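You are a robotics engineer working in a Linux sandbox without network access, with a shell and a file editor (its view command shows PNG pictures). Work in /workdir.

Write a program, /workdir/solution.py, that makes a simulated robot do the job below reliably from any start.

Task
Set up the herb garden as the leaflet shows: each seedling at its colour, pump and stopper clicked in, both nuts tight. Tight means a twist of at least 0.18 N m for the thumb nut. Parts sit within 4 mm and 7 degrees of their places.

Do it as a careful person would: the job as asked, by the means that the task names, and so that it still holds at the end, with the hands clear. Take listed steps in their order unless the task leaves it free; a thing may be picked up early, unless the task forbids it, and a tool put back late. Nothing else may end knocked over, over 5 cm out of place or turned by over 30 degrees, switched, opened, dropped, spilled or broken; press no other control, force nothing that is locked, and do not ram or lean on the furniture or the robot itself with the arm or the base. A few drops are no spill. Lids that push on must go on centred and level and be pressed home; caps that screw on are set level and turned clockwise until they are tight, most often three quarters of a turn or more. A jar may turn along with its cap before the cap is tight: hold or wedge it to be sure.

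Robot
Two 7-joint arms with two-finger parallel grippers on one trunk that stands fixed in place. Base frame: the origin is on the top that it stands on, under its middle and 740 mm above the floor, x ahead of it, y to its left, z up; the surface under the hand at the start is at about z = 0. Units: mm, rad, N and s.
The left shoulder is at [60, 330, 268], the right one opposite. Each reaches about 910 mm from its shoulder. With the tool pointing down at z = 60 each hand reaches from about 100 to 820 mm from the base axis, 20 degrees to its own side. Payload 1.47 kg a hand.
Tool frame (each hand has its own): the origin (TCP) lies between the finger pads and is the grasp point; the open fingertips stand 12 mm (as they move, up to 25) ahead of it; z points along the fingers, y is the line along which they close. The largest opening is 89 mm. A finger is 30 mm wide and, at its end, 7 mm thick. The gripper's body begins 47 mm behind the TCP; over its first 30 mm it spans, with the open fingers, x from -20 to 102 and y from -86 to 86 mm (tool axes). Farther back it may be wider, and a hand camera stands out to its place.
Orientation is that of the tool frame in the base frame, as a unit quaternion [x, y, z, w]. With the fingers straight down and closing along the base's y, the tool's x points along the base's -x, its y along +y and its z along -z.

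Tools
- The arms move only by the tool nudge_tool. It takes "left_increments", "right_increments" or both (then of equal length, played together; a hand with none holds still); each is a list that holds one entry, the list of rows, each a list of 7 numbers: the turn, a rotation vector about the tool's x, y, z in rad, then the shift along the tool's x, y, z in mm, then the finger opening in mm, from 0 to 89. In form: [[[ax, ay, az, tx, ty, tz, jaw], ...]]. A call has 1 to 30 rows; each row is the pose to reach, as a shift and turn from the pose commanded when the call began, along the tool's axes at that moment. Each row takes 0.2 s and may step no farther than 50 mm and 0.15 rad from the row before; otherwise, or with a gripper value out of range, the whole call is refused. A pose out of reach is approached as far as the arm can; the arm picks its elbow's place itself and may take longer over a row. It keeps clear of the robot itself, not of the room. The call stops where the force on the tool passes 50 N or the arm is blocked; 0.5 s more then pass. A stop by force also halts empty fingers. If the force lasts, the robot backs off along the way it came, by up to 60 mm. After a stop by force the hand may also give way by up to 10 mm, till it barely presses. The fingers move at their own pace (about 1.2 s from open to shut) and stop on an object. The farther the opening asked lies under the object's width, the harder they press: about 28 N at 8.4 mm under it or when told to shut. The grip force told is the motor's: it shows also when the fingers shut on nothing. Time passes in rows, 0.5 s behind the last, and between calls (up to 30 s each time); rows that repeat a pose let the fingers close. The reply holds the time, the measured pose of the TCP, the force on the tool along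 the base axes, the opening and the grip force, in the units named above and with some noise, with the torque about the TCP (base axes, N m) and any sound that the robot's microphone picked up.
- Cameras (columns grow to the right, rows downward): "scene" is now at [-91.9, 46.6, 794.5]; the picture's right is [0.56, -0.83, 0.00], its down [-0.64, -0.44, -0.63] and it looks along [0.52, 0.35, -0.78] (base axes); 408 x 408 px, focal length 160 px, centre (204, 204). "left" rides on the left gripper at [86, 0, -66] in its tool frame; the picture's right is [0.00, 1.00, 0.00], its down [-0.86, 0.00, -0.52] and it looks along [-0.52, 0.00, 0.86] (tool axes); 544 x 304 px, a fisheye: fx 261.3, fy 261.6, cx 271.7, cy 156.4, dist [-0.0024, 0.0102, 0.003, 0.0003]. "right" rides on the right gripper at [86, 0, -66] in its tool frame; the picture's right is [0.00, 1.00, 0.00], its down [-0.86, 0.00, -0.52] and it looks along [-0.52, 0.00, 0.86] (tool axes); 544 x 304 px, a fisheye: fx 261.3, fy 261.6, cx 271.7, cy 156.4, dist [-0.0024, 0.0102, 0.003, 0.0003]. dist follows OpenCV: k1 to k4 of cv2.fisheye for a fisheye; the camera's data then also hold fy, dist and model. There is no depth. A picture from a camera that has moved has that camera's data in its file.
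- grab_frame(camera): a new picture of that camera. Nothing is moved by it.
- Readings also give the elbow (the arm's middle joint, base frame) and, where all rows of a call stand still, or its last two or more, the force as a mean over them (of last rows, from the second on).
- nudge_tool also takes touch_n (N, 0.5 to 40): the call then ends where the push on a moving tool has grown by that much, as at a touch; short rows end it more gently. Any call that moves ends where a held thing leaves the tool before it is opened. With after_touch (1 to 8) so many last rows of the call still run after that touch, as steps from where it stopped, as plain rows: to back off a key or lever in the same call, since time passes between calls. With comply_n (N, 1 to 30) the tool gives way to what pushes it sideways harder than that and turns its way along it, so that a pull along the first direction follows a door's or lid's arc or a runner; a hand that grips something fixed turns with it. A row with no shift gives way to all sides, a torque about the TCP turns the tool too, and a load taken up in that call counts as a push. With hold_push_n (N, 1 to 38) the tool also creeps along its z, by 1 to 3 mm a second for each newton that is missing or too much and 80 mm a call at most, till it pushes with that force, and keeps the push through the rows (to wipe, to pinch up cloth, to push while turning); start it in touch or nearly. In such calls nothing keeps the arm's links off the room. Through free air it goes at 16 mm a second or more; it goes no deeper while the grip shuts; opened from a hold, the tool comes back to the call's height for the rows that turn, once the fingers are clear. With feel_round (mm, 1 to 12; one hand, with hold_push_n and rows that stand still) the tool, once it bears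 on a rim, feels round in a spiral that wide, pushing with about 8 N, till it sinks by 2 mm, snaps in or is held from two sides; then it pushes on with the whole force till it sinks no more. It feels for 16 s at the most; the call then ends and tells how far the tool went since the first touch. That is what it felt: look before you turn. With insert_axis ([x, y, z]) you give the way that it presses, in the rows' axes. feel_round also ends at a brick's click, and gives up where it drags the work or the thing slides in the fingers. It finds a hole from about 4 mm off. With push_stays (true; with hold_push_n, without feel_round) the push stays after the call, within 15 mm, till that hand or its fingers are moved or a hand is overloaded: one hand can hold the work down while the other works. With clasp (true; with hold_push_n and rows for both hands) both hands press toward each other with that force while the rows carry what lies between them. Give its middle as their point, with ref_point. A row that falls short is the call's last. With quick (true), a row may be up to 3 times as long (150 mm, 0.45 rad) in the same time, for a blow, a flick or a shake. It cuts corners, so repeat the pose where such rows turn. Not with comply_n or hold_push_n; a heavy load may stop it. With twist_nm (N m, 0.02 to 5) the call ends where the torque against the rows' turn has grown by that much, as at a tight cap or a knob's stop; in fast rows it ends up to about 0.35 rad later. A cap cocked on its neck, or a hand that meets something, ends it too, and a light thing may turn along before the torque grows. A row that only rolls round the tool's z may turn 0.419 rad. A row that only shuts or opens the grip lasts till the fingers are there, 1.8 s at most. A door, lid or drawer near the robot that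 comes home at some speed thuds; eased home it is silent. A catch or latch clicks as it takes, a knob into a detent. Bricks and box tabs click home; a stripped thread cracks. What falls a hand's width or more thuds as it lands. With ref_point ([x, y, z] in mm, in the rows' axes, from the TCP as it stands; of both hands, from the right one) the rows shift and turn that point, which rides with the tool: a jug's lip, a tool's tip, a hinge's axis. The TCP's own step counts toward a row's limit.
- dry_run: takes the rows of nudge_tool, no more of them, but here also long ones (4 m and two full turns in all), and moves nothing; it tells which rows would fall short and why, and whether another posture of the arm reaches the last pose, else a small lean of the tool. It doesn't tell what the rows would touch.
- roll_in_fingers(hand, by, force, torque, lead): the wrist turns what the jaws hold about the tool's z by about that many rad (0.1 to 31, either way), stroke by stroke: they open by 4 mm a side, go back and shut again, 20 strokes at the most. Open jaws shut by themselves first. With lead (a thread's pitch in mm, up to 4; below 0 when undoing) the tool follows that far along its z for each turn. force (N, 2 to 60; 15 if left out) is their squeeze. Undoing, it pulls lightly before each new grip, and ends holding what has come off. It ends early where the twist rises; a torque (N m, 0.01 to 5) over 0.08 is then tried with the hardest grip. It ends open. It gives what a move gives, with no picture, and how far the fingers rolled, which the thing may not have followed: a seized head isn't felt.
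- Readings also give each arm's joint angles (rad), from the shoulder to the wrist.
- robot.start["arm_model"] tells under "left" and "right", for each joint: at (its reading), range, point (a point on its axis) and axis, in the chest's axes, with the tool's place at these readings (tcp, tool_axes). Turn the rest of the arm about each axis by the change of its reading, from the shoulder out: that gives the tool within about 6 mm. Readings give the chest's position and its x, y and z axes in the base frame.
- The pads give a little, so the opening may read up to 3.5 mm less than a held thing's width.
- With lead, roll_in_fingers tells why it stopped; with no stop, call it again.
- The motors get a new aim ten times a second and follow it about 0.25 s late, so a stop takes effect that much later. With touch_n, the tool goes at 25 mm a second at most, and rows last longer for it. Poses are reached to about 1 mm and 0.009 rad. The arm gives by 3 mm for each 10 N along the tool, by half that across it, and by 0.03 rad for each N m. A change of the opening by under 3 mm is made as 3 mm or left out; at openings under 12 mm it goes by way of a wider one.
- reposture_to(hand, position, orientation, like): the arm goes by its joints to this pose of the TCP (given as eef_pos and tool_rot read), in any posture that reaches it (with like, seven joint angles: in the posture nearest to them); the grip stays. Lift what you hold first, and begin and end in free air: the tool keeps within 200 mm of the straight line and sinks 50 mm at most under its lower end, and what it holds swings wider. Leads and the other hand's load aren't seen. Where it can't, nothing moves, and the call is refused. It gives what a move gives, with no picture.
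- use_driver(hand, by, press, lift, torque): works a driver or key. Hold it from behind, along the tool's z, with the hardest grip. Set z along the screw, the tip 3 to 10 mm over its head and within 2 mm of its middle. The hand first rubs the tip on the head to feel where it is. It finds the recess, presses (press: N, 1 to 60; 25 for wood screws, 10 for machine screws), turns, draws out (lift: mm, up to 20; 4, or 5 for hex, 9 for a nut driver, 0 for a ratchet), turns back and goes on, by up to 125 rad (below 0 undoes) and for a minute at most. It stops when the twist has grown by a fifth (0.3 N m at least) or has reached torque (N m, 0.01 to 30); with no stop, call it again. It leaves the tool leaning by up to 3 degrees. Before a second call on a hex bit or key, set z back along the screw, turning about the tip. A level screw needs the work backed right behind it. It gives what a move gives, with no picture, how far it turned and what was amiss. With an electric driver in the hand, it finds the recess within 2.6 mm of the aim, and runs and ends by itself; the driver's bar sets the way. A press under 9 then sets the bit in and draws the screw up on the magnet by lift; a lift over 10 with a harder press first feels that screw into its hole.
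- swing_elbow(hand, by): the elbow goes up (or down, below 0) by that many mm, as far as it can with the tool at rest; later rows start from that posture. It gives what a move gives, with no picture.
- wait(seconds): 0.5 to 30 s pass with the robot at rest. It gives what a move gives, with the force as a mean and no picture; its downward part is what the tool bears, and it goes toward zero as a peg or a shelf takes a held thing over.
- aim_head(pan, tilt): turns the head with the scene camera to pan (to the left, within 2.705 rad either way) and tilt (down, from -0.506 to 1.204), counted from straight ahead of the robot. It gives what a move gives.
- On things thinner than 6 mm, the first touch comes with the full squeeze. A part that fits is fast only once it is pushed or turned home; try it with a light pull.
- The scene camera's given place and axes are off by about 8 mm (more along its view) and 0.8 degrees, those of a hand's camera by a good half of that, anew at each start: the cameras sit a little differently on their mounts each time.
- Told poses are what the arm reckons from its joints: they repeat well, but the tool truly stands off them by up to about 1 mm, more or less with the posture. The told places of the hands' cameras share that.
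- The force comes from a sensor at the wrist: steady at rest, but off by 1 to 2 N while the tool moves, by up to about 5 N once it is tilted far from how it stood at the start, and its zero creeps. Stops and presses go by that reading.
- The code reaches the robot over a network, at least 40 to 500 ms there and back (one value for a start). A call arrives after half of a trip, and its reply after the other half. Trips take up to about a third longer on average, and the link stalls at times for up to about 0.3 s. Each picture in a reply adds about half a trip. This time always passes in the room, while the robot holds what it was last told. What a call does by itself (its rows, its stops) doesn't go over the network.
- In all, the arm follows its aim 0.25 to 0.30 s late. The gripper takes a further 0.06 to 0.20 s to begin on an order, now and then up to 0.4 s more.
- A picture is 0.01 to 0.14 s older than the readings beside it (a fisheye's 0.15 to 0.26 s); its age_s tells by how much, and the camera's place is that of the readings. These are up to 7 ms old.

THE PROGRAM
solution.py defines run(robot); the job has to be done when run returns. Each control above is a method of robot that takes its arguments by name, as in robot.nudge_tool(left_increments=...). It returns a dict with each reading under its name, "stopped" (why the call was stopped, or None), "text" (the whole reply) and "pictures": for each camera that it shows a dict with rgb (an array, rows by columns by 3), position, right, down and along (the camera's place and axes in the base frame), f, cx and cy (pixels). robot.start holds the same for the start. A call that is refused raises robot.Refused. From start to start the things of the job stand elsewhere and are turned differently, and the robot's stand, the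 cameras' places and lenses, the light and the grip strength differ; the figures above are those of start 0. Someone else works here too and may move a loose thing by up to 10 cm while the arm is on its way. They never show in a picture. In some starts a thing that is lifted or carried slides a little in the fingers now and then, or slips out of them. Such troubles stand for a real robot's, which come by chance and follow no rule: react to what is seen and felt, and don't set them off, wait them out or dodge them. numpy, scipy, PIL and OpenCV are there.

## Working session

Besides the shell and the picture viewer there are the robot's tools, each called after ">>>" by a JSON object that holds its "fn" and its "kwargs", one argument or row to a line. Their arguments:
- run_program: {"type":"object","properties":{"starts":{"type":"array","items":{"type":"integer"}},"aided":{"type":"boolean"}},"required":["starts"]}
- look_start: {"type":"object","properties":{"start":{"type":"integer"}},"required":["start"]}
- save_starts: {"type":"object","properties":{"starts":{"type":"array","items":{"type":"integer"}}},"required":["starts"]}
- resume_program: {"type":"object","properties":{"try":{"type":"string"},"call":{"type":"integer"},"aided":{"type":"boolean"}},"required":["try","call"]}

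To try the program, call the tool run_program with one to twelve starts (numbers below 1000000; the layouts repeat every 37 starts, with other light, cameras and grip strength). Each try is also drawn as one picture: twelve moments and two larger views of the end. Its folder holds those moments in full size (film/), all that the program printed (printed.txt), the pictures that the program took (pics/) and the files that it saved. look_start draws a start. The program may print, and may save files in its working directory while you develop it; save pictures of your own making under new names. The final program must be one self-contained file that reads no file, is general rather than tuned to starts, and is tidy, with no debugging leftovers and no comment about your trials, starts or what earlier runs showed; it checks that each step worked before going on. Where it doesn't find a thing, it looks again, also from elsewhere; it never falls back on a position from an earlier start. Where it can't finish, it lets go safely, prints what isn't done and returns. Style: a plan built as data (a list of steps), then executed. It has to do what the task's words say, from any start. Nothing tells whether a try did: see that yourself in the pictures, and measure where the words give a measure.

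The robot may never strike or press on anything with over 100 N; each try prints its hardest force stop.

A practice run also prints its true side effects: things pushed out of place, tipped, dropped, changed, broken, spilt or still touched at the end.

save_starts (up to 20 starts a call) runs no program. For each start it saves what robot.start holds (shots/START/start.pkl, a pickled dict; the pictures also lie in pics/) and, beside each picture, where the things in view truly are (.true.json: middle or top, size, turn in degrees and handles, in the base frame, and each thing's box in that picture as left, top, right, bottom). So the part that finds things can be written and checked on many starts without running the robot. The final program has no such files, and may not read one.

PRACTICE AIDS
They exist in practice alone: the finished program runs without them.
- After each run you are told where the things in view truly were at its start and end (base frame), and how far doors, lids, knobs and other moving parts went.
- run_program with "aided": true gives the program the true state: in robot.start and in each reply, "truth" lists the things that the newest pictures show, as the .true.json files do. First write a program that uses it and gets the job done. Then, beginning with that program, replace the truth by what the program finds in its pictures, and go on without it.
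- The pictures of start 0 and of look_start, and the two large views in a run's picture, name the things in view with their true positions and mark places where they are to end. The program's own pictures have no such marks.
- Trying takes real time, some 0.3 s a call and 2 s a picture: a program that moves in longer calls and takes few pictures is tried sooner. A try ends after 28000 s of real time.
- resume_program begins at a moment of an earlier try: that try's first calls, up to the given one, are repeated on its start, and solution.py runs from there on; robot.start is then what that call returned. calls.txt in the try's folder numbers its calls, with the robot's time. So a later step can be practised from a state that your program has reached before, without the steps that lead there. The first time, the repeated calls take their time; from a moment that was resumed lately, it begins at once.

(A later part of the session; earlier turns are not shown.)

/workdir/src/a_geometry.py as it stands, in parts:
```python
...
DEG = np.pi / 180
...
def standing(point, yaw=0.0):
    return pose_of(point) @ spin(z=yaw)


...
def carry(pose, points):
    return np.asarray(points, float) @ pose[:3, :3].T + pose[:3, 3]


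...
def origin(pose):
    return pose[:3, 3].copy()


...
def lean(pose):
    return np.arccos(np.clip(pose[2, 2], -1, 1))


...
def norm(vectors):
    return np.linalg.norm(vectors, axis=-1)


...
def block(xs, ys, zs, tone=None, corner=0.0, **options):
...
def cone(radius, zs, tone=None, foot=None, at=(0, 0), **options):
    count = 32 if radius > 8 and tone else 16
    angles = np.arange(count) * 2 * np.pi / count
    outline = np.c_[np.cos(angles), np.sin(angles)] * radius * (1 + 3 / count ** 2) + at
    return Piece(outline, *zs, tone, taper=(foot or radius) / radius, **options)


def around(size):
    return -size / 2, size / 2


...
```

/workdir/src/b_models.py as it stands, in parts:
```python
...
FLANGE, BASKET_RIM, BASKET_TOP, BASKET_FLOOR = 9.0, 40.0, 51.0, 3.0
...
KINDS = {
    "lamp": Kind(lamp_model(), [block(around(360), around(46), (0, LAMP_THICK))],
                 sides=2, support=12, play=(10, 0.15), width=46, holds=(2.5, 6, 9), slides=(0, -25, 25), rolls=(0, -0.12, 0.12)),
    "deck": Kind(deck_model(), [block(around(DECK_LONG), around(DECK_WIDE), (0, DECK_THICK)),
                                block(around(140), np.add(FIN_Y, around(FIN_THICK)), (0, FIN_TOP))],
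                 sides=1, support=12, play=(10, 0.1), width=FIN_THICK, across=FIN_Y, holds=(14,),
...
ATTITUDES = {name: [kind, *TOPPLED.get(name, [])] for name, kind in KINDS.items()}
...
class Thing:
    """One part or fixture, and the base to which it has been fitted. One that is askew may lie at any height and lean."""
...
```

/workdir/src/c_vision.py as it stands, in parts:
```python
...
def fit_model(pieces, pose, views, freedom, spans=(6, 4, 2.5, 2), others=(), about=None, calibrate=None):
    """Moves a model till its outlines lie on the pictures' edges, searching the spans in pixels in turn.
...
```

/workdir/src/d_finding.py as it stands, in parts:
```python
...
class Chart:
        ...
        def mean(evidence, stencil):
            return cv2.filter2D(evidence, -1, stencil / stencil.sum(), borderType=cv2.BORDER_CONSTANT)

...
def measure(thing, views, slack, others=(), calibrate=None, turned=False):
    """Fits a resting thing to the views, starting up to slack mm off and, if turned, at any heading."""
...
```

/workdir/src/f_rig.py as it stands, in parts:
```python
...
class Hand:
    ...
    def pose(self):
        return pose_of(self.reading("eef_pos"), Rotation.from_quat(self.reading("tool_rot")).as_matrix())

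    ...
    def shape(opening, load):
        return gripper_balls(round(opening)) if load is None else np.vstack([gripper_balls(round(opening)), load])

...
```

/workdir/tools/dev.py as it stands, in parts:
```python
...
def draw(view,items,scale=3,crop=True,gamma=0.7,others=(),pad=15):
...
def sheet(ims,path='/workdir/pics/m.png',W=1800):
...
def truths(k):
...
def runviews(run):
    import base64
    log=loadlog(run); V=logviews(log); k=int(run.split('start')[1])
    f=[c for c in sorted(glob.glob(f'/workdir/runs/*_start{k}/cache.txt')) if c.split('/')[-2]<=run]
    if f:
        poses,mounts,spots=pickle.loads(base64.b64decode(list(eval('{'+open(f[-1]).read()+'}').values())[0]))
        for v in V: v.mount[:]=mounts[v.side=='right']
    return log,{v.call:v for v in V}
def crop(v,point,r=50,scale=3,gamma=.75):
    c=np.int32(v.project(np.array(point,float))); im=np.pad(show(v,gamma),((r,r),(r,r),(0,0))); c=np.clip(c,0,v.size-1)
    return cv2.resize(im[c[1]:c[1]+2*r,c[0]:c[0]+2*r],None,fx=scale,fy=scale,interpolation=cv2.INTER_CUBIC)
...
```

```bash
cd /workdir; for f in dev/notes.py dev/quick.py dev/record.py dev/chaos.py tools/build.py tools/dev.py tools/fake.py tools/t.py tools/n.sh tools/sub.py tools/evdrop.py tools/ev.py; do echo "#### $f"; cat $f; done; ls runs surveys; df -h /workdir | tail -1
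```

```text
#### dev/notes.py
_B=[]
def _f(v,n=1): return '['+' '.join(f'{x:.{n}f}' for x in v)+']'
def _d(a,b): return _f(carry(inverse(a),origin(b)))+_f(turn_between(a,b)/DEG)
_out=open('notes.txt','w')
def note(what,*a):
    L=_B[0].link; s=f'{L.calls:4d} {L.readings["time_s"]:5.0f} {what} '
    if what=='locate': s+=f'{a[0].name} q{a[1].quality:.2f} n{a[1].count} {_d(a[0].pose,a[1].pose)} at {_f(origin(a[1].pose))} sp{_f(a[1].spread*[1,1,1,57,57,57])}'
    elif what=='pick': g=a[0]; s+=f'{g.thing.name} {g.hand.side} c{g.cost:.1f} pitch {np.degrees(np.arccos(-g.grip[2,2].clip(-1,1))):.0f} at {_f(origin(g.thing.pose))}'
    elif what=='load': h,f=a; s+=f'{h.load.name} q{f.quality:.2f} n{f.count} {_d(h.pose@h.load_pose,f.pose)} sp{_f(f.spread*[1,1,1,57,57,57])}'
    elif a and isinstance(a[0],Hand):
        h=a[0]; s+=f'{h.side} p{_f(origin(h.pose))} F{_f(h.reading("contact_force"))} M{_f(h.reading("moment"),2)} w{h.width} g{h.reading("grip_force")}'+(f' off{_f(origin(h.pose)-origin(a[1]))}' if len(a)>1 else '')+' '+' '.join(map(str,a[2:]))
    else: s+=' '.join(map(str,a))
    if what in('locate','load') and 'truth' in L.readings and (what=='load' or a[0].name!='stud'):
        t=a[0] if what=='locate' else a[0].load; P=a[1].pose if what=='locate' else a[0].pose@a[0].load_pose
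        c=carry(P,(0,0,t.kind.height/2)); T=[x for x in L.readings['truth'] if t.name in x['name']]
        if T:
            x=min(T,key=lambda x:norm(x['centre']-c)); d=x['centre']-c
            if what=='load': d=P[:3,:3].T@d
            s=s.split(' sp[')[0]+f' T{_f(d)}t{x["tilt"]}'
    _out.write(s+'\n'); _out.flush()
_init=Bench.__init__
def _binit(self,robot): _init(self,robot); _B[:]=[self]
Bench.__init__=_binit
def extra(r): return {k:v for k,v in r.items() if not k.startswith(('left_','right_','chest','head','time_s','pictures','text','truth','stops so far')) and v}
#### dev/quick.py
import base64,time,traceback
_explore=Bench.explore
def _cached(b):
    st=b.link.robot.start; key=str((st['left_eef_pos'],st['right_eef_pos'],int(np.sum(st['pictures']['scene']['rgb'])//2000000)))
    if key in CACHE:
        poses,mounts,spots=_pickle.loads(base64.b64decode(CACHE[key]))
        for t,p in zip(b.things,poses): t.pose=p
        for h,m in zip(b.hands,mounts): h.mount[:]=m
        b.spots=spots.astype(float); b.unexplored=[]
    else:
        _explore(b)
        open('cache.txt','w').write(repr(key)+':'+repr(base64.b64encode(_pickle.dumps(([t.pose for t in b.things],[h.mount for h in b.hands],b.spots.astype(np.float16)))))+',\n')
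Bench.explore=_cached
#### dev/record.py
import pickle as _pickle
class _Recorder:
    def __init__(self, robot):
        self._r, self.start, self.Refused, self.log, self.n = robot, robot.start, robot.Refused, [], 0
        self.log.append(('start', {}, robot.start))
    def __getattr__(self, name):
        def call(**kw):
            self.n += 1
            if self.n > 2000: raise SystemExit('budget')
            reply = getattr(self._r, name)(**kw)
            self.log.append((name, kw, reply))
            return reply
        return call
    def save(self):
        log = []
        for name, kw, reply in self.log:
            reply = dict(reply)
            reply['pictures'] = {c: {**p, 'rgb': cv2.imencode('.png', np.asarray(p['rgb'], np.uint8))[1].tobytes()} for c, p in reply.get('pictures', {}).items()}
            log.append((name, kw, reply))
        _pickle.dump(log, open('log.pkl', 'wb'))
_run = run
def run(robot):
    np.set_printoptions(suppress=True, precision=2, linewidth=200)
    rec = _Recorder(robot)
    try: _run(rec)
    finally: rec.save()
#### dev/chaos.py
import zlib
_rng=[None]; _left={}
_reposture=Hand.reposture
def _rep(self,pose,posture):
    _reposture(self,pose,posture)
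    L=self.link
    if _rng[0] is None:
        _rng[0]=np.random.default_rng(zlib.crc32(str(L.robot.start['right_eef_pos']).encode())+SEED)
        _left.update({n:1 for n in _rng[0].choice(VICTIMS,DROPS,replace=False)})
    if self.load and _left.get(self.load.name) and _rng[0].random()<0.6:
        _left[self.load.name]-=1; o=self.opening
        self.opening=self.width+12; self.nudge([self.pose]*3); self.opening=o; self.nudge([self.pose]*8)
        note('CHAOS',self.load.name,origin(self.pose)); print('chaos',self.load.name,origin(self.pose).round())
        raise Trouble('the held thing left the tool')
Hand.reposture=_rep
VICTIMS=['pump','stopper','basket','basil','sage','post','nut']; DROPS=3; SEED=0
#### tools/build.py
import glob,sys
src='\n\n'.join(open(f).read().rstrip('\n')+'\n' for f in sorted(glob.glob('/workdir/src/*.py')))
for extra in [a for a in sys.argv[1:] if a!='fresh']:
    if extra.endswith('quick.py'): src+='\n\nCACHE={\n'+''.join(open(f).read() for f in sorted(glob.glob('/workdir/runs/*/cache.txt')) if f.split('/')[-2]>'018' and 'fresh' not in sys.argv)+'}\n'
    src+='\n\n'+open(extra).read()
open('/workdir/solution.py','w').write(src)
#### tools/dev.py
import glob,sys,pickle,json,os
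for _f in sorted(glob.glob('/workdir/src/*.py')): exec(compile(open(_f).read(),_f,'exec'))
np.set_printoptions(suppress=True,precision=2,linewidth=200)
CAM_AT=None
def loadpic(path):
    p=json.load(open(path[:-4]+'.json')); p['rgb']=cv2.imread(path)[...,::-1].copy(); return p
def mount_of():
    return pose_of((86,0,-66),np.array([[0,1,0],[-0.8559,0,-0.5171],[-0.5171,0,0.8559]]).T)
def loadview(path,mount,opening=89):
    p=loadpic(path); v=View(p,mount=mount); v.tool=v.told@inverse(mount_of()); v.screens=[(finger_pieces(opening),v.tool)]; return v
def draw(view,items,scale=3,crop=True,gamma=0.7,others=(),pad=15):
    im=cv2.resize((255*(np.clip(view.rgb,0,255)/255)**gamma).astype(np.uint8)[...,::-1],None,fx=scale,fy=scale,interpolation=cv2.INTER_CUBIC); allp=[]
    for pieces,pose in items:
        e=visible_edges(pieces,pose,view,others)
        if not len(e.points): continue
        px,n=e.seen(view,pose); f,_,t=find_edges(view,e,pose,2); allp.append(px)
        for a,b,w in zip(px,f,t):
            good=w*np.exp(-.5*norm(a-b)**2)>0.4
            cv2.circle(im,tuple(np.int32((a+0.5)*scale*16-8)),16,(255,255,0) if good else (0,0,255),-1,cv2.LINE_AA,4)
    if crop and allp:
        a=np.vstack(allp); lo=np.maximum(a.min(0)-pad,0)*scale; hi=(a.max(0)+pad)*scale
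        im=im[int(lo[1]):int(hi[1]),int(lo[0]):int(hi[0])]
    return im
def sheet(ims,path='/workdir/pics/m.png',W=1800):
    rows=[];cur=[];w=0
    for im in ims:
        im=im[:,:W]
        if w+im.shape[1]>W: rows.append(cur);cur=[];w=0
        cur.append(im);w+=im.shape[1]+2
    rows.append(cur); out=[]
    for r in rows:
        H=max(i.shape[0] for i in r); x=np.hstack([np.pad(i,((0,H-i.shape[0]+2),(0,2),(0,0))) for i in r]); out.append(np.pad(x,((0,0),(0,max(0,W+4-x.shape[1])),(0,0)))[:,:W+4])
    cv2.imwrite(path,np.vstack(out))
def say(n,f): print(n,origin(f.pose),'yaw %.2f lean %.2f q %.2f n %d'%(heading(f.pose)/DEG,lean(f.pose)/DEG,f.quality,f.count),f.spread*[1,1,1,57,57,57])
def loadlog(run):
    log=pickle.load(open(f'/workdir/runs/{run}/log.pkl','rb'))
    for n,kw,r in log:
        for p in r['pictures'].values(): p['rgb']=cv2.imdecode(np.frombuffer(p['rgb'],np.uint8),1)
    return log
def logviews(log):
    link=type('L',(),{})(); link.readings=dict(log[0][2]); hands={s:Hand(link,s) for s in('left','right')}; out=[]
    for s in hands: hands[s].view(log[0][2]['pictures'][s])
    for i,(n,kw,r) in enumerate(log):
        link.readings.update(r)
        if n=='grab_frame' and kw['camera'] in hands:
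            v=hands[kw['camera']].view(r['pictures'][kw['camera']]); v.side=kw['camera']; v.call=i; v.readings=dict(link.readings); out.append(v)
    return out
def show(v,gamma=.75): return (255*(np.clip(v.rgb,0,255)/255)**gamma).astype(np.uint8)[...,::-1].copy()
NAMES={'tank':'tank','planting deck':'deck','grow lamp':'lamp','post':'post','pump':'pump','stopper':'stopper','basket':'basket','nut':'nut','basil':'basil','thyme':'thyme','mint':'mint','sage':'sage'}
def truths(k):
    T_={}
    for f in glob.glob(f'/workdir/shots/{k%37}/pics/*.true.json'):
        j=json.load(open(f))
        for t in (j if isinstance(j,list) else j.get('things',[])): T_[t['name'],tuple(t['centre'])]=t
    out=[]
    for t in T_.values():
        for a,b in NAMES.items():
            if a in t['name']:
                c=np.array(t['centre']); P=standing(c,t['yaw']*DEG); h=KINDS[b].height
                if b=='pump' and t['tilt']>45: P=P@spin(y=-np.pi/2)
                out.append((b,P@shift(z=-h/2),t))
    return out
def tri(*obs):
    A=np.zeros((3,3));b=np.zeros(3)
    for v,p in obs:
        r=v.rays(np.array(p,float)); M=np.eye(3)-np.outer(r,r); A+=M; b+=M@origin(v.pose)
    return np.linalg.solve(A,b)
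def wallof(log):
    st=log[0][2]; p=st['pictures']; link=type('L',(),{})(); link.readings=dict(st)
    sc=View(p['scene'],gains=white_balance(p['scene']))
    return find_wall([sc]+[Hand(link,s).view(p[s]) for s in('left','right')]), sc.onto(sc.centre,0.)
def runviews(run):
    import base64
    log=loadlog(run); V=logviews(log); k=int(run.split('start')[1])
    f=[c for c in sorted(glob.glob(f'/workdir/runs/*_start{k}/cache.txt')) if c.split('/')[-2]<=run]
    if f:
        poses,mounts,spots=pickle.loads(base64.b64decode(list(eval('{'+open(f[-1]).read()+'}').values())[0]))
        for v in V: v.mount[:]=mounts[v.side=='right']
    return log,{v.call:v for v in V}
def crop(v,point,r=50,scale=3,gamma=.75):
    c=np.int32(v.project(np.array(point,float))); im=np.pad(show(v,gamma),((r,r),(r,r),(0,0))); c=np.clip(c,0,v.size-1)
    return cv2.resize(im[c[1]:c[1]+2*r,c[0]:c[0]+2*r],None,fx=scale,fy=scale,interpolation=cv2.INTER_CUBIC)
def cached_bench(k):
    import base64
    exec(open('/workdir/tools/fake.py').read(),globals())
    f=sorted(glob.glob(f'/workdir/runs/*_start{k}/cache.txt'))[-1]
    poses,mounts,spots=pickle.loads(base64.b64decode(list(eval('{'+open(f).read()+'}').values())[0]))[:3]
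    b=Bench(Fake(k%37)); b.unexplored=[]; b.spots=spots.astype(float)
    for t,p in zip(b.things,poses): t.pose=p
    return b
def loadsurvey(run):
    n,log=pickle.load(open(f'/workdir/surveys/{run}.pkl','rb'))
    for _,kw,r in log:
        for p in r['pictures'].values(): p['rgb']=cv2.imdecode(np.frombuffer(p['rgb'],np.uint8),1)
    V=logviews(log); return log,V[:n],V[n:]
#### tools/fake.py
# kinematic stand-in for the robot, for checking plans without the simulator
class Fake:
    class Refused(Exception): pass
    def __init__(s,k):
        s.start=pickle.load(open(f'/workdir/shots/{k}/start.pkl','rb')); s.st={a:b for a,b in s.start.items()}; s.arm={h:Arm(s.start,h) for h in('left','right')}; s.rows=0
    def reply(s,**kw): return {**s.st,'stopped':None,'text':'',**kw}
    def nudge_tool(s,**kw):
        for h in s.arm:
            if h+'_increments' not in kw: continue
            rows=np.array(kw[h+'_increments'][0]); assert 1<=len(rows)<=30,len(rows)
            P=pose_of(s.st[h+'_eef_pos'],Rotation.from_quat(s.st[h+'_tool_rot']).as_matrix()); prev=P; q=np.array(s.st[h+'_joint angles'])
            for r in rows:
                N=displaced(P,np.r_[r[3:6],r[:3]]); assert norm(origin(N)-origin(prev))<50 and norm(turn_between(prev,N))<.15; prev=N
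                q[0]+=q[2]*.1; q[2]*=.9
                q=s.arm[h].postures([N],q)[0][0]
            s.st.update({h+'_eef_pos':origin(N),h+'_tool_rot':Rotation.from_matrix(N[:3,:3]).as_quat(),h+'_joint angles':q,h+'_gripper_width':rows[-1,6]}); s.st['time_s']=round(s.st['time_s']+.2*len(rows)+.6,1)
        return s.reply()
    def grab_frame(s,camera): return s.reply()
    def swing_elbow(s,hand,by): return s.reply()
    def reposture_to(s,hand,position,orientation,like):
        s.st.update({hand+'_eef_pos':position,hand+'_tool_rot':orientation,hand+'_joint angles':like}); s.st['time_s']+=2; return s.reply()
#### tools/t.py
exec(open('/workdir/tools/dev.py').read()); exec(open('/workdir/tools/fake.py').read())
os.chdir('/tmp'); exec(open('/workdir/dev/notes.py').read()); import time,traceback
Hand.look=lambda s:type('V',(),{'screens':[0],'mount':s.mount,'tool':s.pose})()
measure=lambda thing,*a,**k:Fit(thing.pose,1,1,np.zeros(6)); fit_model=lambda m,p,*a,**k:Fit(p,1,1,np.zeros(6)); Hand.holds=lambda s,k:True; sweep=lambda m,p,*a,**k:p
right_way_round=lambda t,v:t.pose
Hand.lower=lambda s,p,st:(s.move(p),0)[1]
for k in map(int,sys.argv[1:]):
    b=cached_bench(k)
    Fake.roll_in_fingers=lambda s,**k:s.reply(stopped='the twist rose to the torque')
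    _r=Fake.reply; Fake.reply=lambda s,**k:_r(s,heard='snap',**k)
    w=Worker(b)
    for step in PLAN:
        t=time.time(); f=Fitting(w,step); persist(f.attempt,f.recover)
        print(step.part,b.link.calls,round(time.time()-t,1),end='; ')
    w.stand_down(); print()
#### tools/n.sh
#!/bin/bash
# n.sh RUN [grep args]
r=$1; shift
sed -E "s/.(left|right) joints allow a turn about the tool's z of.: /T/; s/; the commanded pose is now the measured one//; s/ sp\[.*//; s/'stopped': 'stopped in row [0-9]+ \((left|right) hand\): //; s/'the (left|right) tool went since the first touch'/went/; s/it sank and bears again, or is held from two sides/SANK/; s/\[-?0.0 -?0.0 -?0.0\]//g" /workdir/runs/$r/notes.txt | cut -c1-210 | if [ $# -gt 0 ]; then grep "$@"; else cat; fi
#### tools/sub.py
def sub(f,a,b,n=1):
    s=open('/workdir/src/'+f).read(); assert s.count(a)>=1,(f,a); open('/workdir/src/'+f,'w').write(s.replace(a,b) if n==0 else s.replace(a,b,n))
#### tools/evdrop.py
exec(open('/workdir/tools/dev.py').read())
import re
cv2.setNumThreads(1)
for run in sys.argv[1:]:
    log,V=runviews(run); k=int(run.split('start')[1]); b=cached_bench(k); done=set()
    for l in open(f'runs/{run}/notes.txt'):
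        m=re.match(r'\s*(\d+)\s+\d+ DROP (\w+) \d+ (\d+) \[(.*?)\] \[(.*?)\] (\S+) (\d+)',l)
        if not m: continue
        c=np.array(eval(m[5])); focus=np.array([float(x) for x in m[4].split()]); vs=[V[k] for k in sorted(V) if int(m[3])<k<=int(m[1])]
        t=[t for t in b.named(m[2]) if t not in done][0]; done.add(t); t.pose=None
        if m[2] not in os.environ.get('K',m[2]): t.pose=standing(c*(1,1,0)); continue
        sc=search(Chart(vs[:2],b.wall,*b.area,4.0),b.things,b.fixed,lambda p:1/(1+(2*norm(p-focus)/700)**4),True)
        if t.pose is None: print(run,m[2],m[7],'NONE'); t.pose=standing(c*(1,1,0)); continue
        def rep(P): return f't{lean(P)/DEG:.0f} d{norm((carry(P,(0,0,t.kind.height/2))-c)[:2]):.0f} h{wrap(heading(P)-float(m[6])*DEG)/DEG:.0f}'
        s=f'{run[4:]} {m[2]} {m[7]}: s{sc[t]:.2f} {rep(t.pose)} |'
        place=standing(t.middle*(1,1,0)); others=b.scenery(t.middle,t)
        F=[measure(g,vs[-2:],10,others,turned=True) for g in [t,*(Thing(t.name,place@k_.rest) for k_ in ATTITUDES[t.name] if k_ is not t.kind)]]
        f=max(F,key=lambda f:f.quality); t.pose=f.pose
        if t.name=='nut':
            for v in vs[-3:]: t.pose=measure(t,[v],3).pose; P=right_way_round(t,v); s+=f' f{unit(origin(v.pose)-t.middle)@t.pose[:3,2]:.2f}'+'*'*(P is not t.pose); t.pose=P
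        print(s,' '.join(f'{f.quality:.2f}' for f in F),rep(t.pose),flush=True)
#### tools/ev.py
exec(open('/workdir/tools/dev.py').read()); exec(open('/workdir/tools/fake.py').read()); import time,resource
cv2.setNumThreads(1)
part,N=int(sys.argv[1]),int(sys.argv[2])
for f in sorted(glob.glob('/workdir/surveys/*.pkl'))[part::2]:
    run=os.path.basename(f)[:-4]; k=int(run.split('start')[1]); log,V,_=loadsurvey(run); V=V[:N]
    f=Fake(k%37); f.start=log[0][2]; b=Bench(f); t0=time.time()

    sc=search(Chart(V,b.wall,*b.area,4.0),b.things,b.fixed,lambda p:1/(1+(abs(carry(inverse(b.wall),p)[1]-b.middle-100)/700)**4),False); T=truths(k); line=''
    for t in b.things:
        n,P=t.name,t.pose
        if P is None: line+=f' {n}:NONE'; continue
        tt=[norm((carry(Q,(0,0,t.kind.height/2))-t.middle)[:2]) for c,Q,_ in T if c==n]
        d=min(tt) if tt else 0
        line+=f' {n[:3]}{sc[t]*100:.0f}'+(f'!{d:.0f}' if d>15 else '')+('?' if len(tt)<t.kind.count and n not in BY_THE_WALL else '')
    print(run[1:].replace('_start','/'),line,round(time.time()-t0),flush=True)
print(resource.getrusage(0).ru_maxrss//1024,'MB')
runs:
002_start1
005_start3
006_start3
007_start3
008_start3
009_start3
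010_start3
011_start3
012_start3
013_start0
013_start17
013_start23
013_start34
013_start35
013_start6
014_start37
014_start43
014_start51
014_start57
014_start60
014_start64
014_start70
014_start71
015_start23
015_start6
015_start70
016_start2
016_start23
016_start3
016_start6
017_start2
017_start23
017_start6
018_start10
018_start15
018_start18
018_start6
019_start18
020_start18
021_start1
021_start15
021_start18
021_start3
021_start4
021_start5
021_start6
021_start7
022_start1
022_start15
022_start18
022_start4
022_start6
022_start7
023_start15
023_start18
023_start4
023_start7
024_start11
024_start12
024_start13
024_start14
024_start8
024_start9
025_start1
025_start12
025_start4
025_start6
025_start8
025_start9

surveys:
014_start37.pkl
014_start51.pkl
014_start57.pkl
014_start64.pkl
014_start71.pkl
015_start23.pkl
015_start6.pkl
016_start2.pkl
016_start23.pkl
016_start3.pkl
016_start6.pkl
018_start10.pkl
018_start15.pkl
018_start18.pkl
018_start6.pkl
021_start1.pkl
021_start3.pkl
021_start5.pkl
known_10_018.pk
known_15_018.pk
known_18_018.pk
known_1_021.pk
known_23_015.pk
known_23_016.pk
known_2_016.pk
known_37_014.pk
known_3_016.pk
known_3_021.pk
known_51_014.pk
known_57_014.pk
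known_5_021.pk
known_64_014.pk
known_6_015.pk
known_6_016.pk
known_6_018.pk
known_71_014.pk
/dev/vda        252G  3.5G   78G   5% /
```

```bash
cd /workdir; python3 - <<'E'
exec(open('tools/dev.py').read())
for k in (0,1,2,3,4,5,6):
    for n,P,t in truths(k):
        if n in('stopper',): print(k,t)
E
tools/n.sh 025_start6 -n "stopper" | head -60
```

```text
48:  98   184 STEP stopper
49:  98   184 pick stopper right c0.9 pitch 0 at [696.9 -339.6 0.0]
50: 106   199 locate stopper q0.86 n47 [1.3 -0.8 0.0][0.0 0.0 9.3] at [696.2 -341.0 0.0]
54: 108   204 locate stopper q0.81 n66 [0.2 0.2 0.0] at [696.5 -341.2 0.0]
56: 116   221 CHAOS stopper [ 533.6 -340.1  195. ]
58: 129   237 locate stopper q0.59 n68 [-4.7 -8.0 6.0][-68.7 0.0 -53.6] at [553.9 -387.5 4.8]
59: 129   237 pick stopper right c5.0 pitch 12 at [553.9 -387.5 4.8]
60: 134   251 locate stopper q0.60 n33 [-1.4 6.9 1.7][39.2 -0.0 30.6] at [547.5 -390.8 4.8]
63: 134   251 TROUBLE the stopper needs another grasp
73: 155   318 pick stopper right c3.6 pitch 22 at [547.5 -390.8 4.8]
74: 159   337 locate stopper q0.62 n34 [-2.2 -5.5 2.8][-35.3 0.0 -27.6] at [553.4 -387.9 4.8]
77: 162   342 locate stopper q0.50 n46 [0.3 0.8 -0.4][1.2 0.0 0.9] at [552.4 -387.7 4.8]
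79: 170   357 load stopper q0.06 n40 [-0.3 -0.0 0.1]
80: 170   357 load stopper q0.23 n35 [-5.4 -0.3 -4.6][-0.0 11.7 0.0]
82: 176   368 pick stopper right c1.0 pitch 10 at [459.8 -308.8 0.0]
83: 179   370 locate stopper q0.56 n53 [-1.4 0.4 -0.0][0.0 0.0 74.9] at [458.4 -308.3 -0.0]
85: 182   375 locate stopper q0.48 n69 [-1.9 -1.0 0.0][0.0 0.0 -29.5] at [458.8 -310.4 -0.0]
87: 187   384 pick stopper right c4.1 pitch 10 at [458.8 -310.4 -0.0]
88: 192   392 locate stopper q0.62 n45 [-11.5 -1.0 0.0][0.0 0.0 124.1] at [451.5 -319.3 0.0]
90: 195   397 locate stopper q0.34 n70 [1.4 0.3 0.0][0.0 0.0 -15.7] at [450.1 -319.3 0.0]
92: 200   407 TROUBLE the stopper is not where it was
93: 213   425 locate stopper q0.58 n100 [0.8 -0.7 -0.0][0.0 0.0 23.0] at [449.9 -321.0 -0.0]
94: 213   425 pick stopper right c2.0 pitch 20 at [449.9 -321.0 -0.0]
95: 217   435 locate stopper q0.59 n41 [-0.5 -0.4 0.0][0.0 0.0 112.1] at [450.4 -321.4 0.0]
97: 220   440 locate stopper q0.35 n72 [-0.0 -1.4 0.0][0.0 0.0 19.9] at [449.6 -320.3 0.0]
99: 227   452 TROUBLE the stopper is not where it was
100: 240   468 locate stopper q0.51 n102 [-8.4 -1.2 3.0][-33.6 44.3 -68.9] at [460.3 -327.5 0.0]
101: 240   468 pick stopper right c1.2 pitch 10 at [460.3 -327.5 0.0]
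102: 245   480 locate stopper q0.68 n45 [0.2 -0.0 -0.0][0.0 -0.0 111.4] at [460.2 -327.3 0.0]
104: 248   485 locate stopper q0.35 n70 [-0.4 -1.1 0.0][0.0 -0.0 21.7] at [459.4 -326.5 0.0]
106: 255   497 TROUBLE the stopper is not where it was
107: 268   514 locate stopper q0.51 n74 [-5.0 -9.6 6.4][-68.4 0.0 -53.4] at [464.4 -321.3 4.8]
108: 268   514 pick stopper right c4.8 pitch 12 at [464.4 -321.3 4.8]
109: 272   524 locate stopper q0.60 n48 [-1.9 8.1 2.4][45.3 0.0 35.4] at [459.6 -328.5 4.8]
111: 275   528 locate stopper q0.54 n61 [1.0 -2.0 -1.2][-14.2 -0.0 -11.1] at [457.9 -326.6 4.8]
113: 285   546 load stopper q0.35 n27 [-1.0 0.0 0.2][-0.0 0.1 0.0]
114: 285   546 load stopper q0.45 n35 [-8.7 -0.2 8.7][-0.0 13.2 0.0]
116: 287   549 load stopper q0.27 n27 [-1.8 0.0 0.4][-0.0 0.1 0.0]
117: 287   549 load stopper q0.28 n35 [-11.1 -0.2 1.0][-0.0 25.5 0.0]
128: 301   585 TROUBLE the stopper does not click in
129: 303   587 load stopper q0.59 n31 [0.5 -0.3 -0.1]
130: 303   587 load stopper q0.66 n29 [-2.8 -0.3 5.4][-0.0 3.0 0.0]
132: 305   590 load stopper q0.57 n30 [-0.1 -0.1 0.0]
133: 305   590 load stopper q0.40 n51 [7.1 -0.5 -4.7][0.0 -21.7 -0.0]
143: 318   610 TROUBLE the stopper does not click in
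144: 322   614 load stopper q0.60 n29 [0.6 -0.4 -0.1]
145: 322   614 load stopper q0.69 n30 [0.6 -0.4 2.7][0.0 -5.4 -0.0]
147: 329   627 pick stopper right c1.7 pitch 10 at [459.8 -308.8 0.0]
148: 334   634 locate stopper q0.54 n52 [-19.0 16.7 -0.0][0.0 0.0 41.2] at [440.7 -292.1 -0.0]
150: 337   638 locate stopper q0.50 n61 [-0.4 -0.8 0.0][0.0 0.0 29.1] at [441.0 -292.9 0.0]
152: 344   650 TROUBLE the stopper is not where it was
153: 357   668 locate stopper q0.48 n63 [-5.8 -6.1 18.6][-107.9 42.3 -14.2] at [433.2 -295.9 4.8]
156: 365   710 locate stopper q0.77 n34 [0.7 -0.4 -0.8][0.5 -0.0 0.4] at [432.1 -296.3 4.8]
162: 383   741 pick stopper left c6.0 pitch 12 at [432.1 -296.3 4.8]
163: 388   748 locate stopper q0.67 n34 [-4.2 -9.3 5.4][-56.0 -0.0 -43.8] at [431.2 -284.7 4.8]
164: 388   748 TROUBLE the stopper needs another grasp
165: 388   748 pick stopper right c4.7 pitch 12 at [431.2 -284.7 4.8]
166: 396   764 locate stopper q0.88 n43 [-1.6 7.2 2.1][33.5 0.0 26.2] at [429.9 -292.3 4.8] T[0.3 1.0 -2.6]t125
167: 399   768 locate stopper q0.43 n62 [0.8 2.9 -1.0][6.1 0.0 4.8] at [429.3 -295.4 4.8] T[1.3 2.9 -2.6]t125
169: 407   784 load stopper q0.10 n43 [-0.2 0.1 0.0]
```

```bash
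cd /workdir; python3 - <<'E'
exec(open('tools/dev.py').read())
import re
ims=[]
for run in ('025_start6','024_start11','024_start12','024_start13','024_start14'):
    log,V=runviews(run); n=0
    for l in open(f'runs/{run}/notes.txt'):
        m=re.match(r'\s*(\d+)\s+\d+ locate stopper q(\S+) .* at \[(.*?)\]',l)
        if m and int(m[1]) in V and n<(14 if '025' in run else 3):
            n+=1; v=V[int(m[1])]; p=np.array([float(x) for x in m[3].split()]); p[2]+=12 if p[2]<1 or p[2]>30 else 6
            d=norm(p-origin(v.pose)); r=int(261*24/d)
            im=crop(v,p,r,scale=140/r,gamma=.6); cv2.putText(im,run[-2:]+':'+m[1],(3,15),0,.5,(255,255,255)); ims.append(im)
    T=[t for _,_,r in log for t in r.get('truth',[]) if 'stopper' in t['name']]
    print(T[:1],T[-1:])
sheet(ims)
E
```

```text
[{'name': 'filler stopper', 'centre': [440.0, -289.0, 10.0], 'size': [26.0, 26.0, 25.0], 'yaw': -149.0, 'tilt': 125, 'foot_top_z': [-7.0, 28.0]}] [{'name': 'filler stopper', 'centre': [432.0, -281.0, 10.0], 'size': [26.0, 26.0, 25.0], 'yaw': -43.0, 'tilt': 125, 'foot_top_z': [-7.0, 28.0]}]
[{'name': 'filler stopper', 'centre': [304.0, 107.0, 70.0], 'size': [26.0, 26.0, 25.0], 'yaw': -87.0, 'tilt': 0, 'foot_top_z': [57.0, 82.0]}] [{'name': 'filler stopper', 'centre': [304.0, 107.0, 70.0], 'size': [26.0, 26.0, 25.0], 'yaw': -87.0, 'tilt': 0, 'foot_top_z': [57.0, 82.0]}]
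[] []
[{'name': 'filler stopper', 'centre': [315.0, 255.0, 13.0], 'size': [26.0, 26.0, 25.0], 'yaw': 102.0, 'tilt': 0, 'foot_top_z': [0.0, 25.0]}] [{'name': 'filler stopper', 'centre': [83.0, 549.0, 70.0], 'size': [26.0, 26.0, 25.0], 'yaw': -156.0, 'tilt': 0, 'foot_top_z': [57.0, 82.0]}]
[{'name': 'filler stopper', 'centre': [429.0, 343.0, 13.0], 'size': [26.0, 26.0, 25.0], 'yaw': -81.0, 'tilt': 0, 'foot_top_z': [0.0, 25.0]}] [{'name': 'filler stopper', 'centre': [4.0, 579.0, 70.0], 'size': [26.0, 26.0, 25.0], 'yaw': 24.0, 'tilt': 0, 'foot_top_z': [57.0, 82.0]}]
```

View /workdir/pics/m.png

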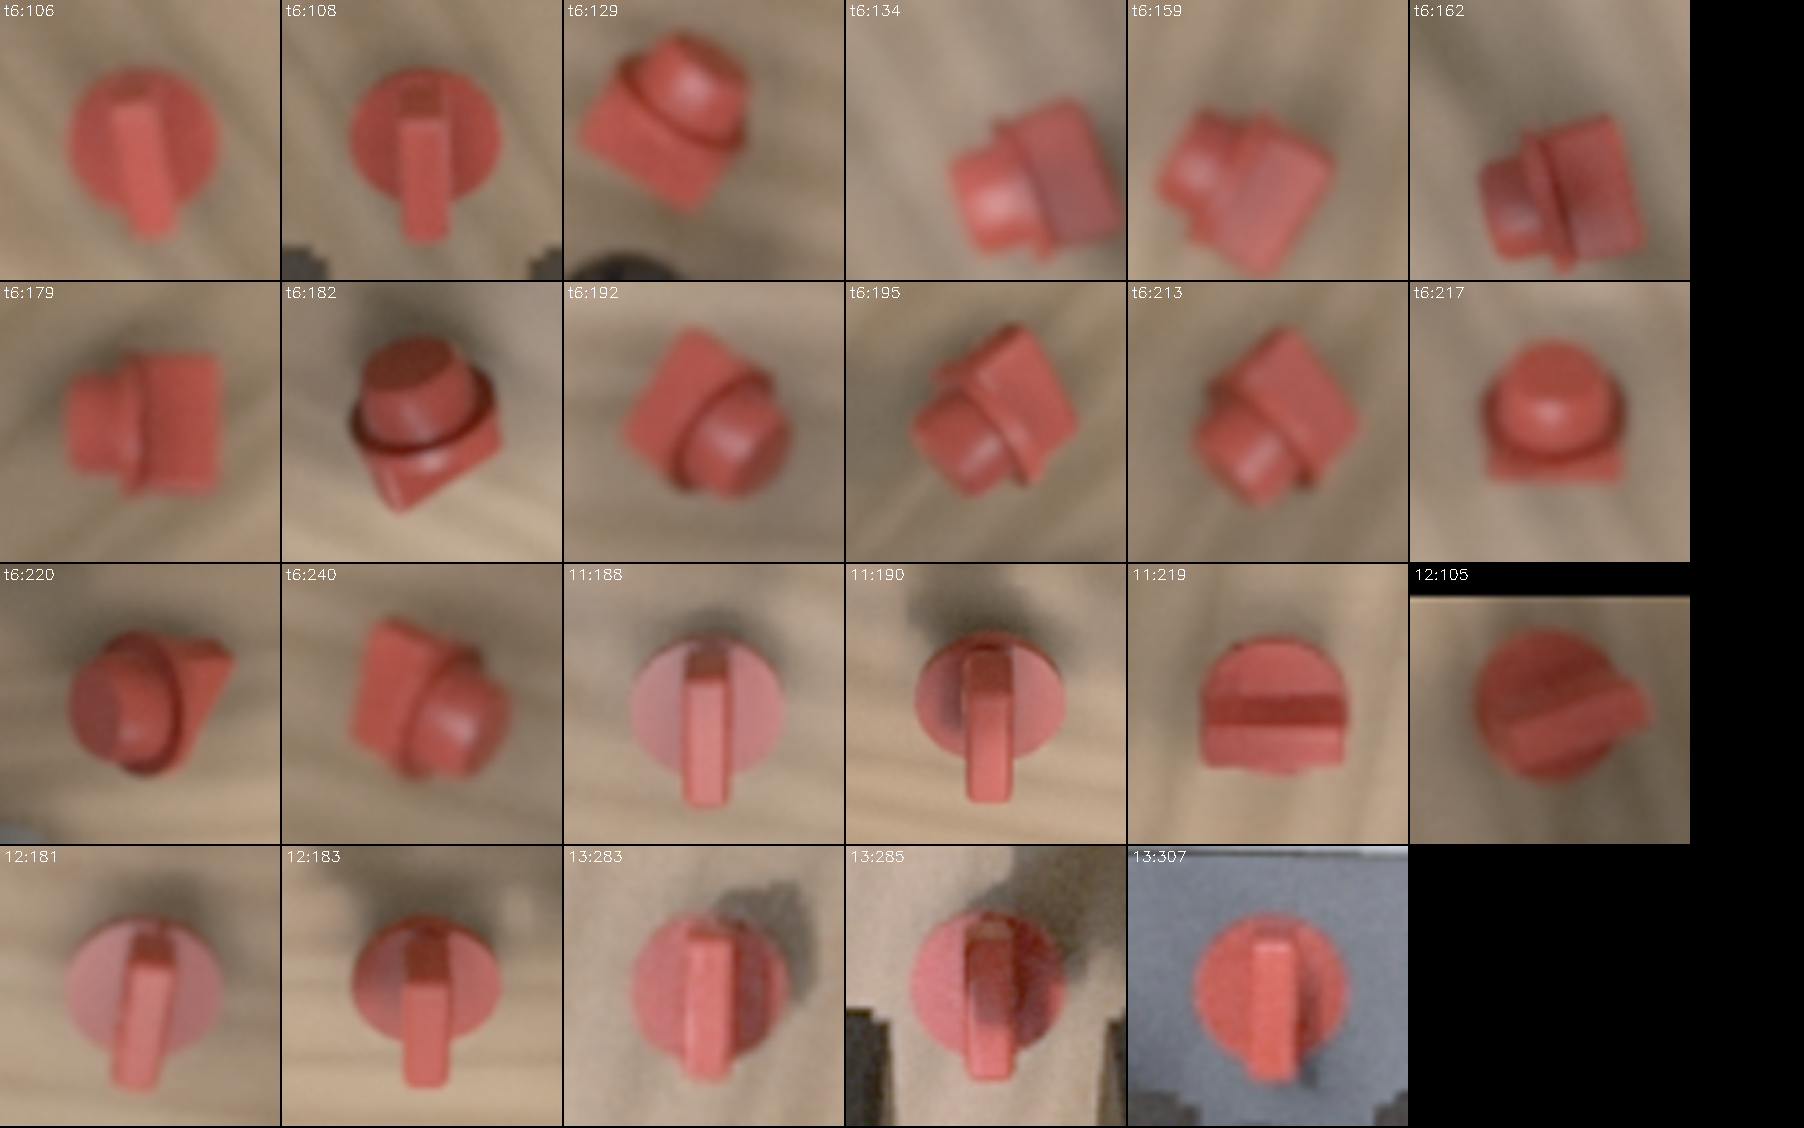

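```bash
cd /workdir; cat > /tmp/st.py <<'E'
exec(open('/workdir/tools/dev.py').read())
import re
cv2.setNumThreads(1)
def views(run,lo,hi):
    log,V=runviews(run); out=[]
    for l in open(f'runs/{run}/notes.txt'):
        m=re.match(r'\s*(\d+)\s+\d+ locate stopper q(\S+) .* at \[(.*?)\]',l)
        if m and int(m[1]) in V and lo<=int(m[1])<=hi: out.append((V[int(m[1])],np.array([float(x) for x in m[3].split()])))
    return out
TV=views('025_start6',129,260)
UV=views('025_start6',100,110)+views('024_start11',188,190)+views('024_start12',181,183)+views('024_start13',283,285)
def kind(w,r,f,tilt):
    tab=block(around(8),around(w),(12,25),'red') if tilt else block(around(w),around(8),(12,25),'red')
    m=[cone(13,(FLANGE,12),'red'),tab,cone(r,(0,FLANGE),'red',foot=f)]
    return replace(KINDS['stopper'],model=m,hull=m,tilt=tilt)
import sys
for w,r,f in [(24,9,8),(22,9,8),(24,9.4,9)] if sys.argv[1]=='0' else [(25,9,8),(24,8.5,7),(23,9,9)]:
    ATTITUDES['stopper']=[kind(w,r,f,0),kind(w,r,f,124.7)]
    out=[]
    for VV,k in((TV,ATTITUDES['stopper'][1]),(UV,ATTITUDES['stopper'][0])):
        q=[measure(Thing('stopper',standing(p*(1,1,0))@k.rest),[v],10,turned=True).quality for v,p in VV]; out.append(np.round(q,2)); out.append(np.mean(q).round(3))
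    print(w,r,f,*out,flush=True)
E
python3 /tmp/st.py 0 > /tmp/a0 & python3 /tmp/st.py 1 > /tmp/a1; wait; cat /tmp/a0 /tmp/a1
```

```text
24 9 8 [0.6  0.7  0.74 0.59 0.59 0.59 0.64 0.6  0.72 0.65 0.58 0.7  0.75 0.54] 0.642 [0.79 0.74 0.85 0.8  0.82 0.77 0.79 0.85] 0.803
22 9 8 [0.61 0.62 0.7  0.59 0.58 0.51 0.72 0.64 0.68 0.66 0.62 0.7  0.75 0.57] 0.638 [0.85 0.79 0.85 0.83 0.84 0.82 0.89 0.9 ] 0.847
24 9.4 9 [0.69 0.68 0.7  0.59 0.58 0.6  0.58 0.55 0.64 0.62 0.48 0.56 0.67 0.49] 0.603 [0.79 0.72 0.84 0.72 0.83 0.7  0.79 0.85] 0.78
25 9 8 [0.6  0.6  0.69 0.53 0.64 0.6  0.59 0.6  0.71 0.6  0.55 0.68 0.69 0.54] 0.616 [0.76 0.73 0.82 0.78 0.79 0.77 0.79 0.82] 0.781
24 8.5 7 [0.61 0.69 0.7  0.6  0.59 0.59 0.68 0.6  0.75 0.7  0.63 0.73 0.79 0.6 ] 0.662 [0.79 0.73 0.85 0.78 0.83 0.79 0.79 0.85] 0.801
23 9 9 [0.69 0.65 0.69 0.62 0.59 0.57 0.62 0.56 0.63 0.63 0.49 0.62 0.69 0.5 ] 0.61 [0.82 0.74 0.82 0.74 0.83 0.72 0.88 0.88] 0.803
```

```bash
cd /workdir; cat > /tmp/st2.py <<'E'
exec(open('/tmp/st.py').read().split('import sys')[0])
ATTITUDES['stopper']=[kind(23,8.5,7,0),kind(23,8.5,7,124.7)]
k=ATTITUDES['stopper'][1]; ims=[]
for v,p in TV:
    f=measure(Thing('stopper',standing(p*(1,1,0))@k.rest),[v],10,turned=True)
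    g=fit_model(k.model,f.pose,[v],np.array([3,3,0,.3,.3,.3]),(3,2,2,2),about=standing(carry(f.pose,(0,0,12))))
    print(round(f.quality,2),round(g.quality,2),lean(g.pose)/DEG,g.pose[2,:2])
    im=draw(v,[(k.model,f.pose)],scale=6,pad=5); ims.append(cv2.resize(im,None,fx=280/im.shape[0],fy=280/im.shape[0]))
sheet(ims)
E
python3 /tmp/st2.py
```

```text
0.6 0.59 127.045638584802 [0.8  0.01]
0.65 0.65 128.95933307982972 [ 0.77 -0.1 ]
0.7 0.71 126.63730284592481 [ 0.8  -0.05]
0.63 0.65 127.46841474542049 [0.79 0.04]
0.59 0.59 122.5415953627055 [ 0.84 -0.11]
0.54 0.56 118.68389534943768 [0.88 0.03]
0.72 0.76 135.83102639355107 [ 0.69 -0.09]
0.59 0.58 119.21123950294472 [0.87 0.11]
0.73 0.77 124.60982091317359 [0.81 0.13]
0.72 0.76 130.62847528558692 [0.76 0.01]
0.64 0.72 125.81670964355312 [0.78 0.22]
0.72 0.71 122.10373813708006 [0.84 0.07]
0.79 0.79 127.46145304944321 [ 0.79 -0.04]
0.6 0.69 129.07051274685378 [0.74 0.22]
```

View /workdir/pics/m.png

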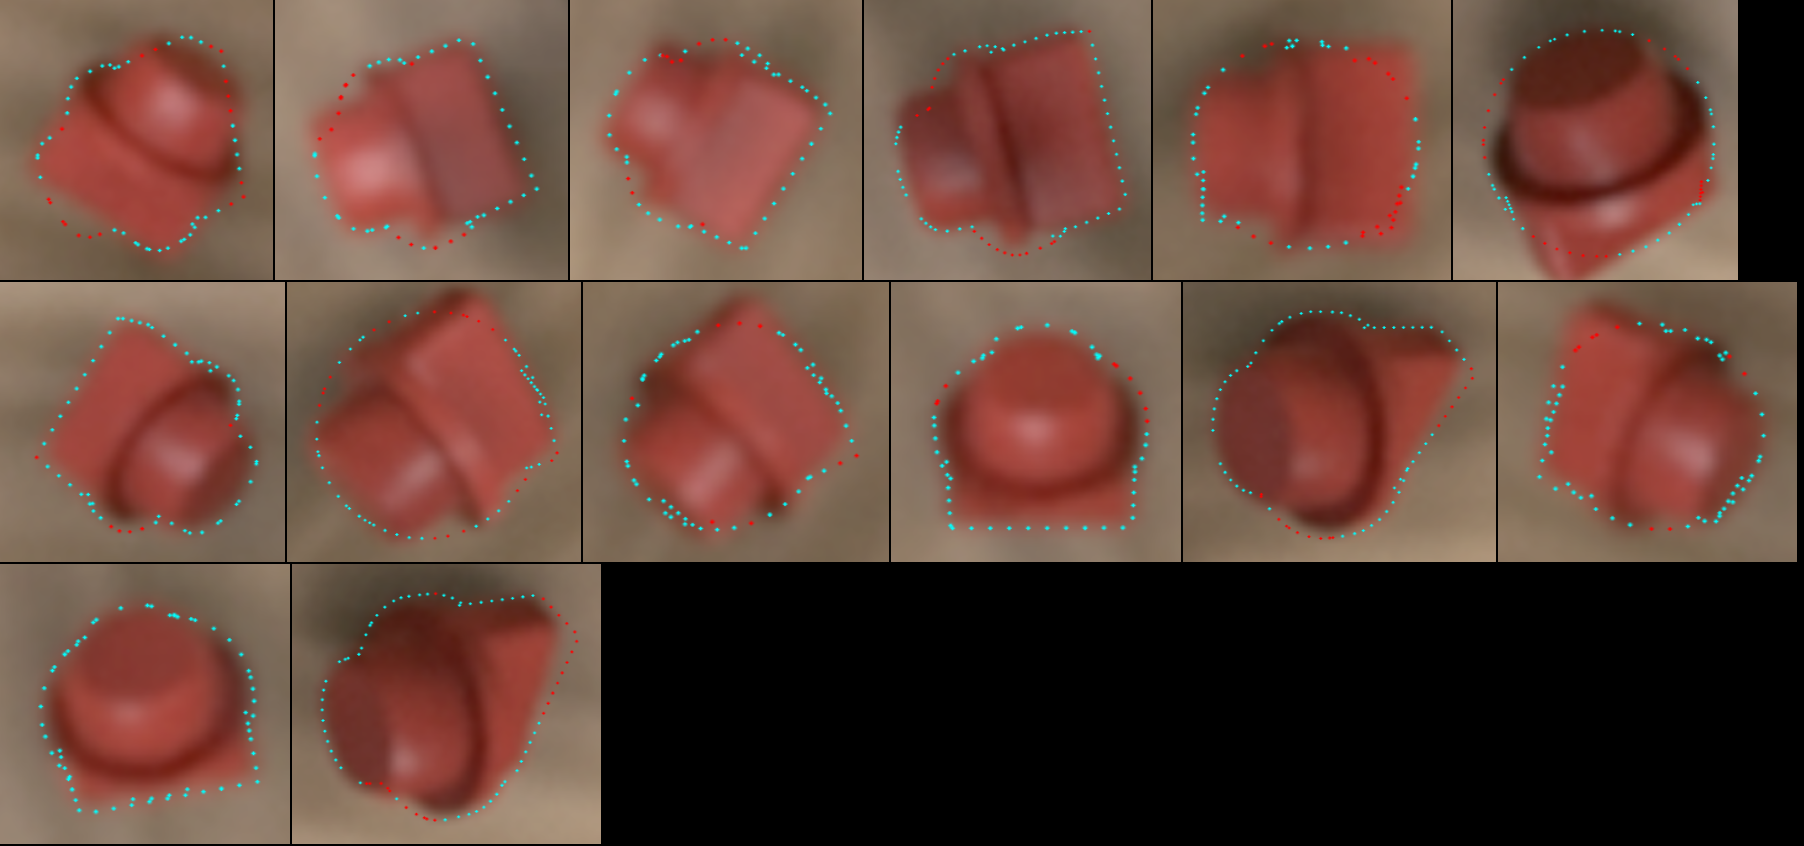

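```bash
cd /workdir; cat > /tmp/st3.py <<'E'
exec(open('/tmp/st.py').read().split('import sys')[0])
ATTITUDES['stopper']=[kind(23,8.5,7,0),kind(23,8.5,7,124.7)]
S=[]
for i,(v,p) in enumerate(TV):
    if i in (0,1,2,3,6,9,10,12,13): S.append((v,1,measure(Thing('stopper',standing(p*(1,1,0))@ATTITUDES['stopper'][1].rest),[v],10,turned=True).pose))
for v,p in UV: S.append((v,0,measure(Thing('stopper',standing(p*(1,1,0))),[v],10,turned=True).pose))
def model(x,t):
    R,z0,z1,r,f,w,th,top=x
    return [cone(R,(z0,z1),'red'),block(*([around(w),around(th)][::-1 if t else 1]),(z1,top),'red'),cone(r,(0,z0),'red',foot=f)]
def score(x,pr=False):
    q=[fit_model(model(x,t),P,[v],np.array([2,2,0,0,0,.15]),(2.5,2,2),about=standing(carry(P,(0,0,12)))).quality for v,t,P in S]
    if pr: print(np.round(q,2))
    return np.mean(q)
x=np.array([13,9,12,8.5,7,23,8,25.]); best=score(x,1)
for step in (1,.6,.4):
    for i in range(8):
        for s in (1,-1):
            while (q:=score(y:=x+np.eye(8)[i]*s*step))>best: x,best=y,q
    print(x,best,flush=True)
score(x,1)
E
time python3 /tmp/st3.py
```

```text
[0.6  0.65 0.69 0.63 0.72 0.72 0.64 0.79 0.59 0.82 0.74 0.85 0.8  0.84 0.81 0.88 0.89]
[13.  11.  13.  11.5  7.  23.   7.  25. ] 0.7943921933193894
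[13.  11.  12.4 11.5  7.  23.   7.6 24.4] 0.802492739861372
[13.  10.6 12.4 11.5  7.  23.   7.6 24.4] 0.8063910660228321
[0.56 0.74 0.77 0.71 0.83 0.83 0.77 0.83 0.75 0.88 0.85 0.82 0.87 0.83 0.85 0.9  0.91]
real	0m17.721s
user	0m17.630s
sys	0m0.288s
```

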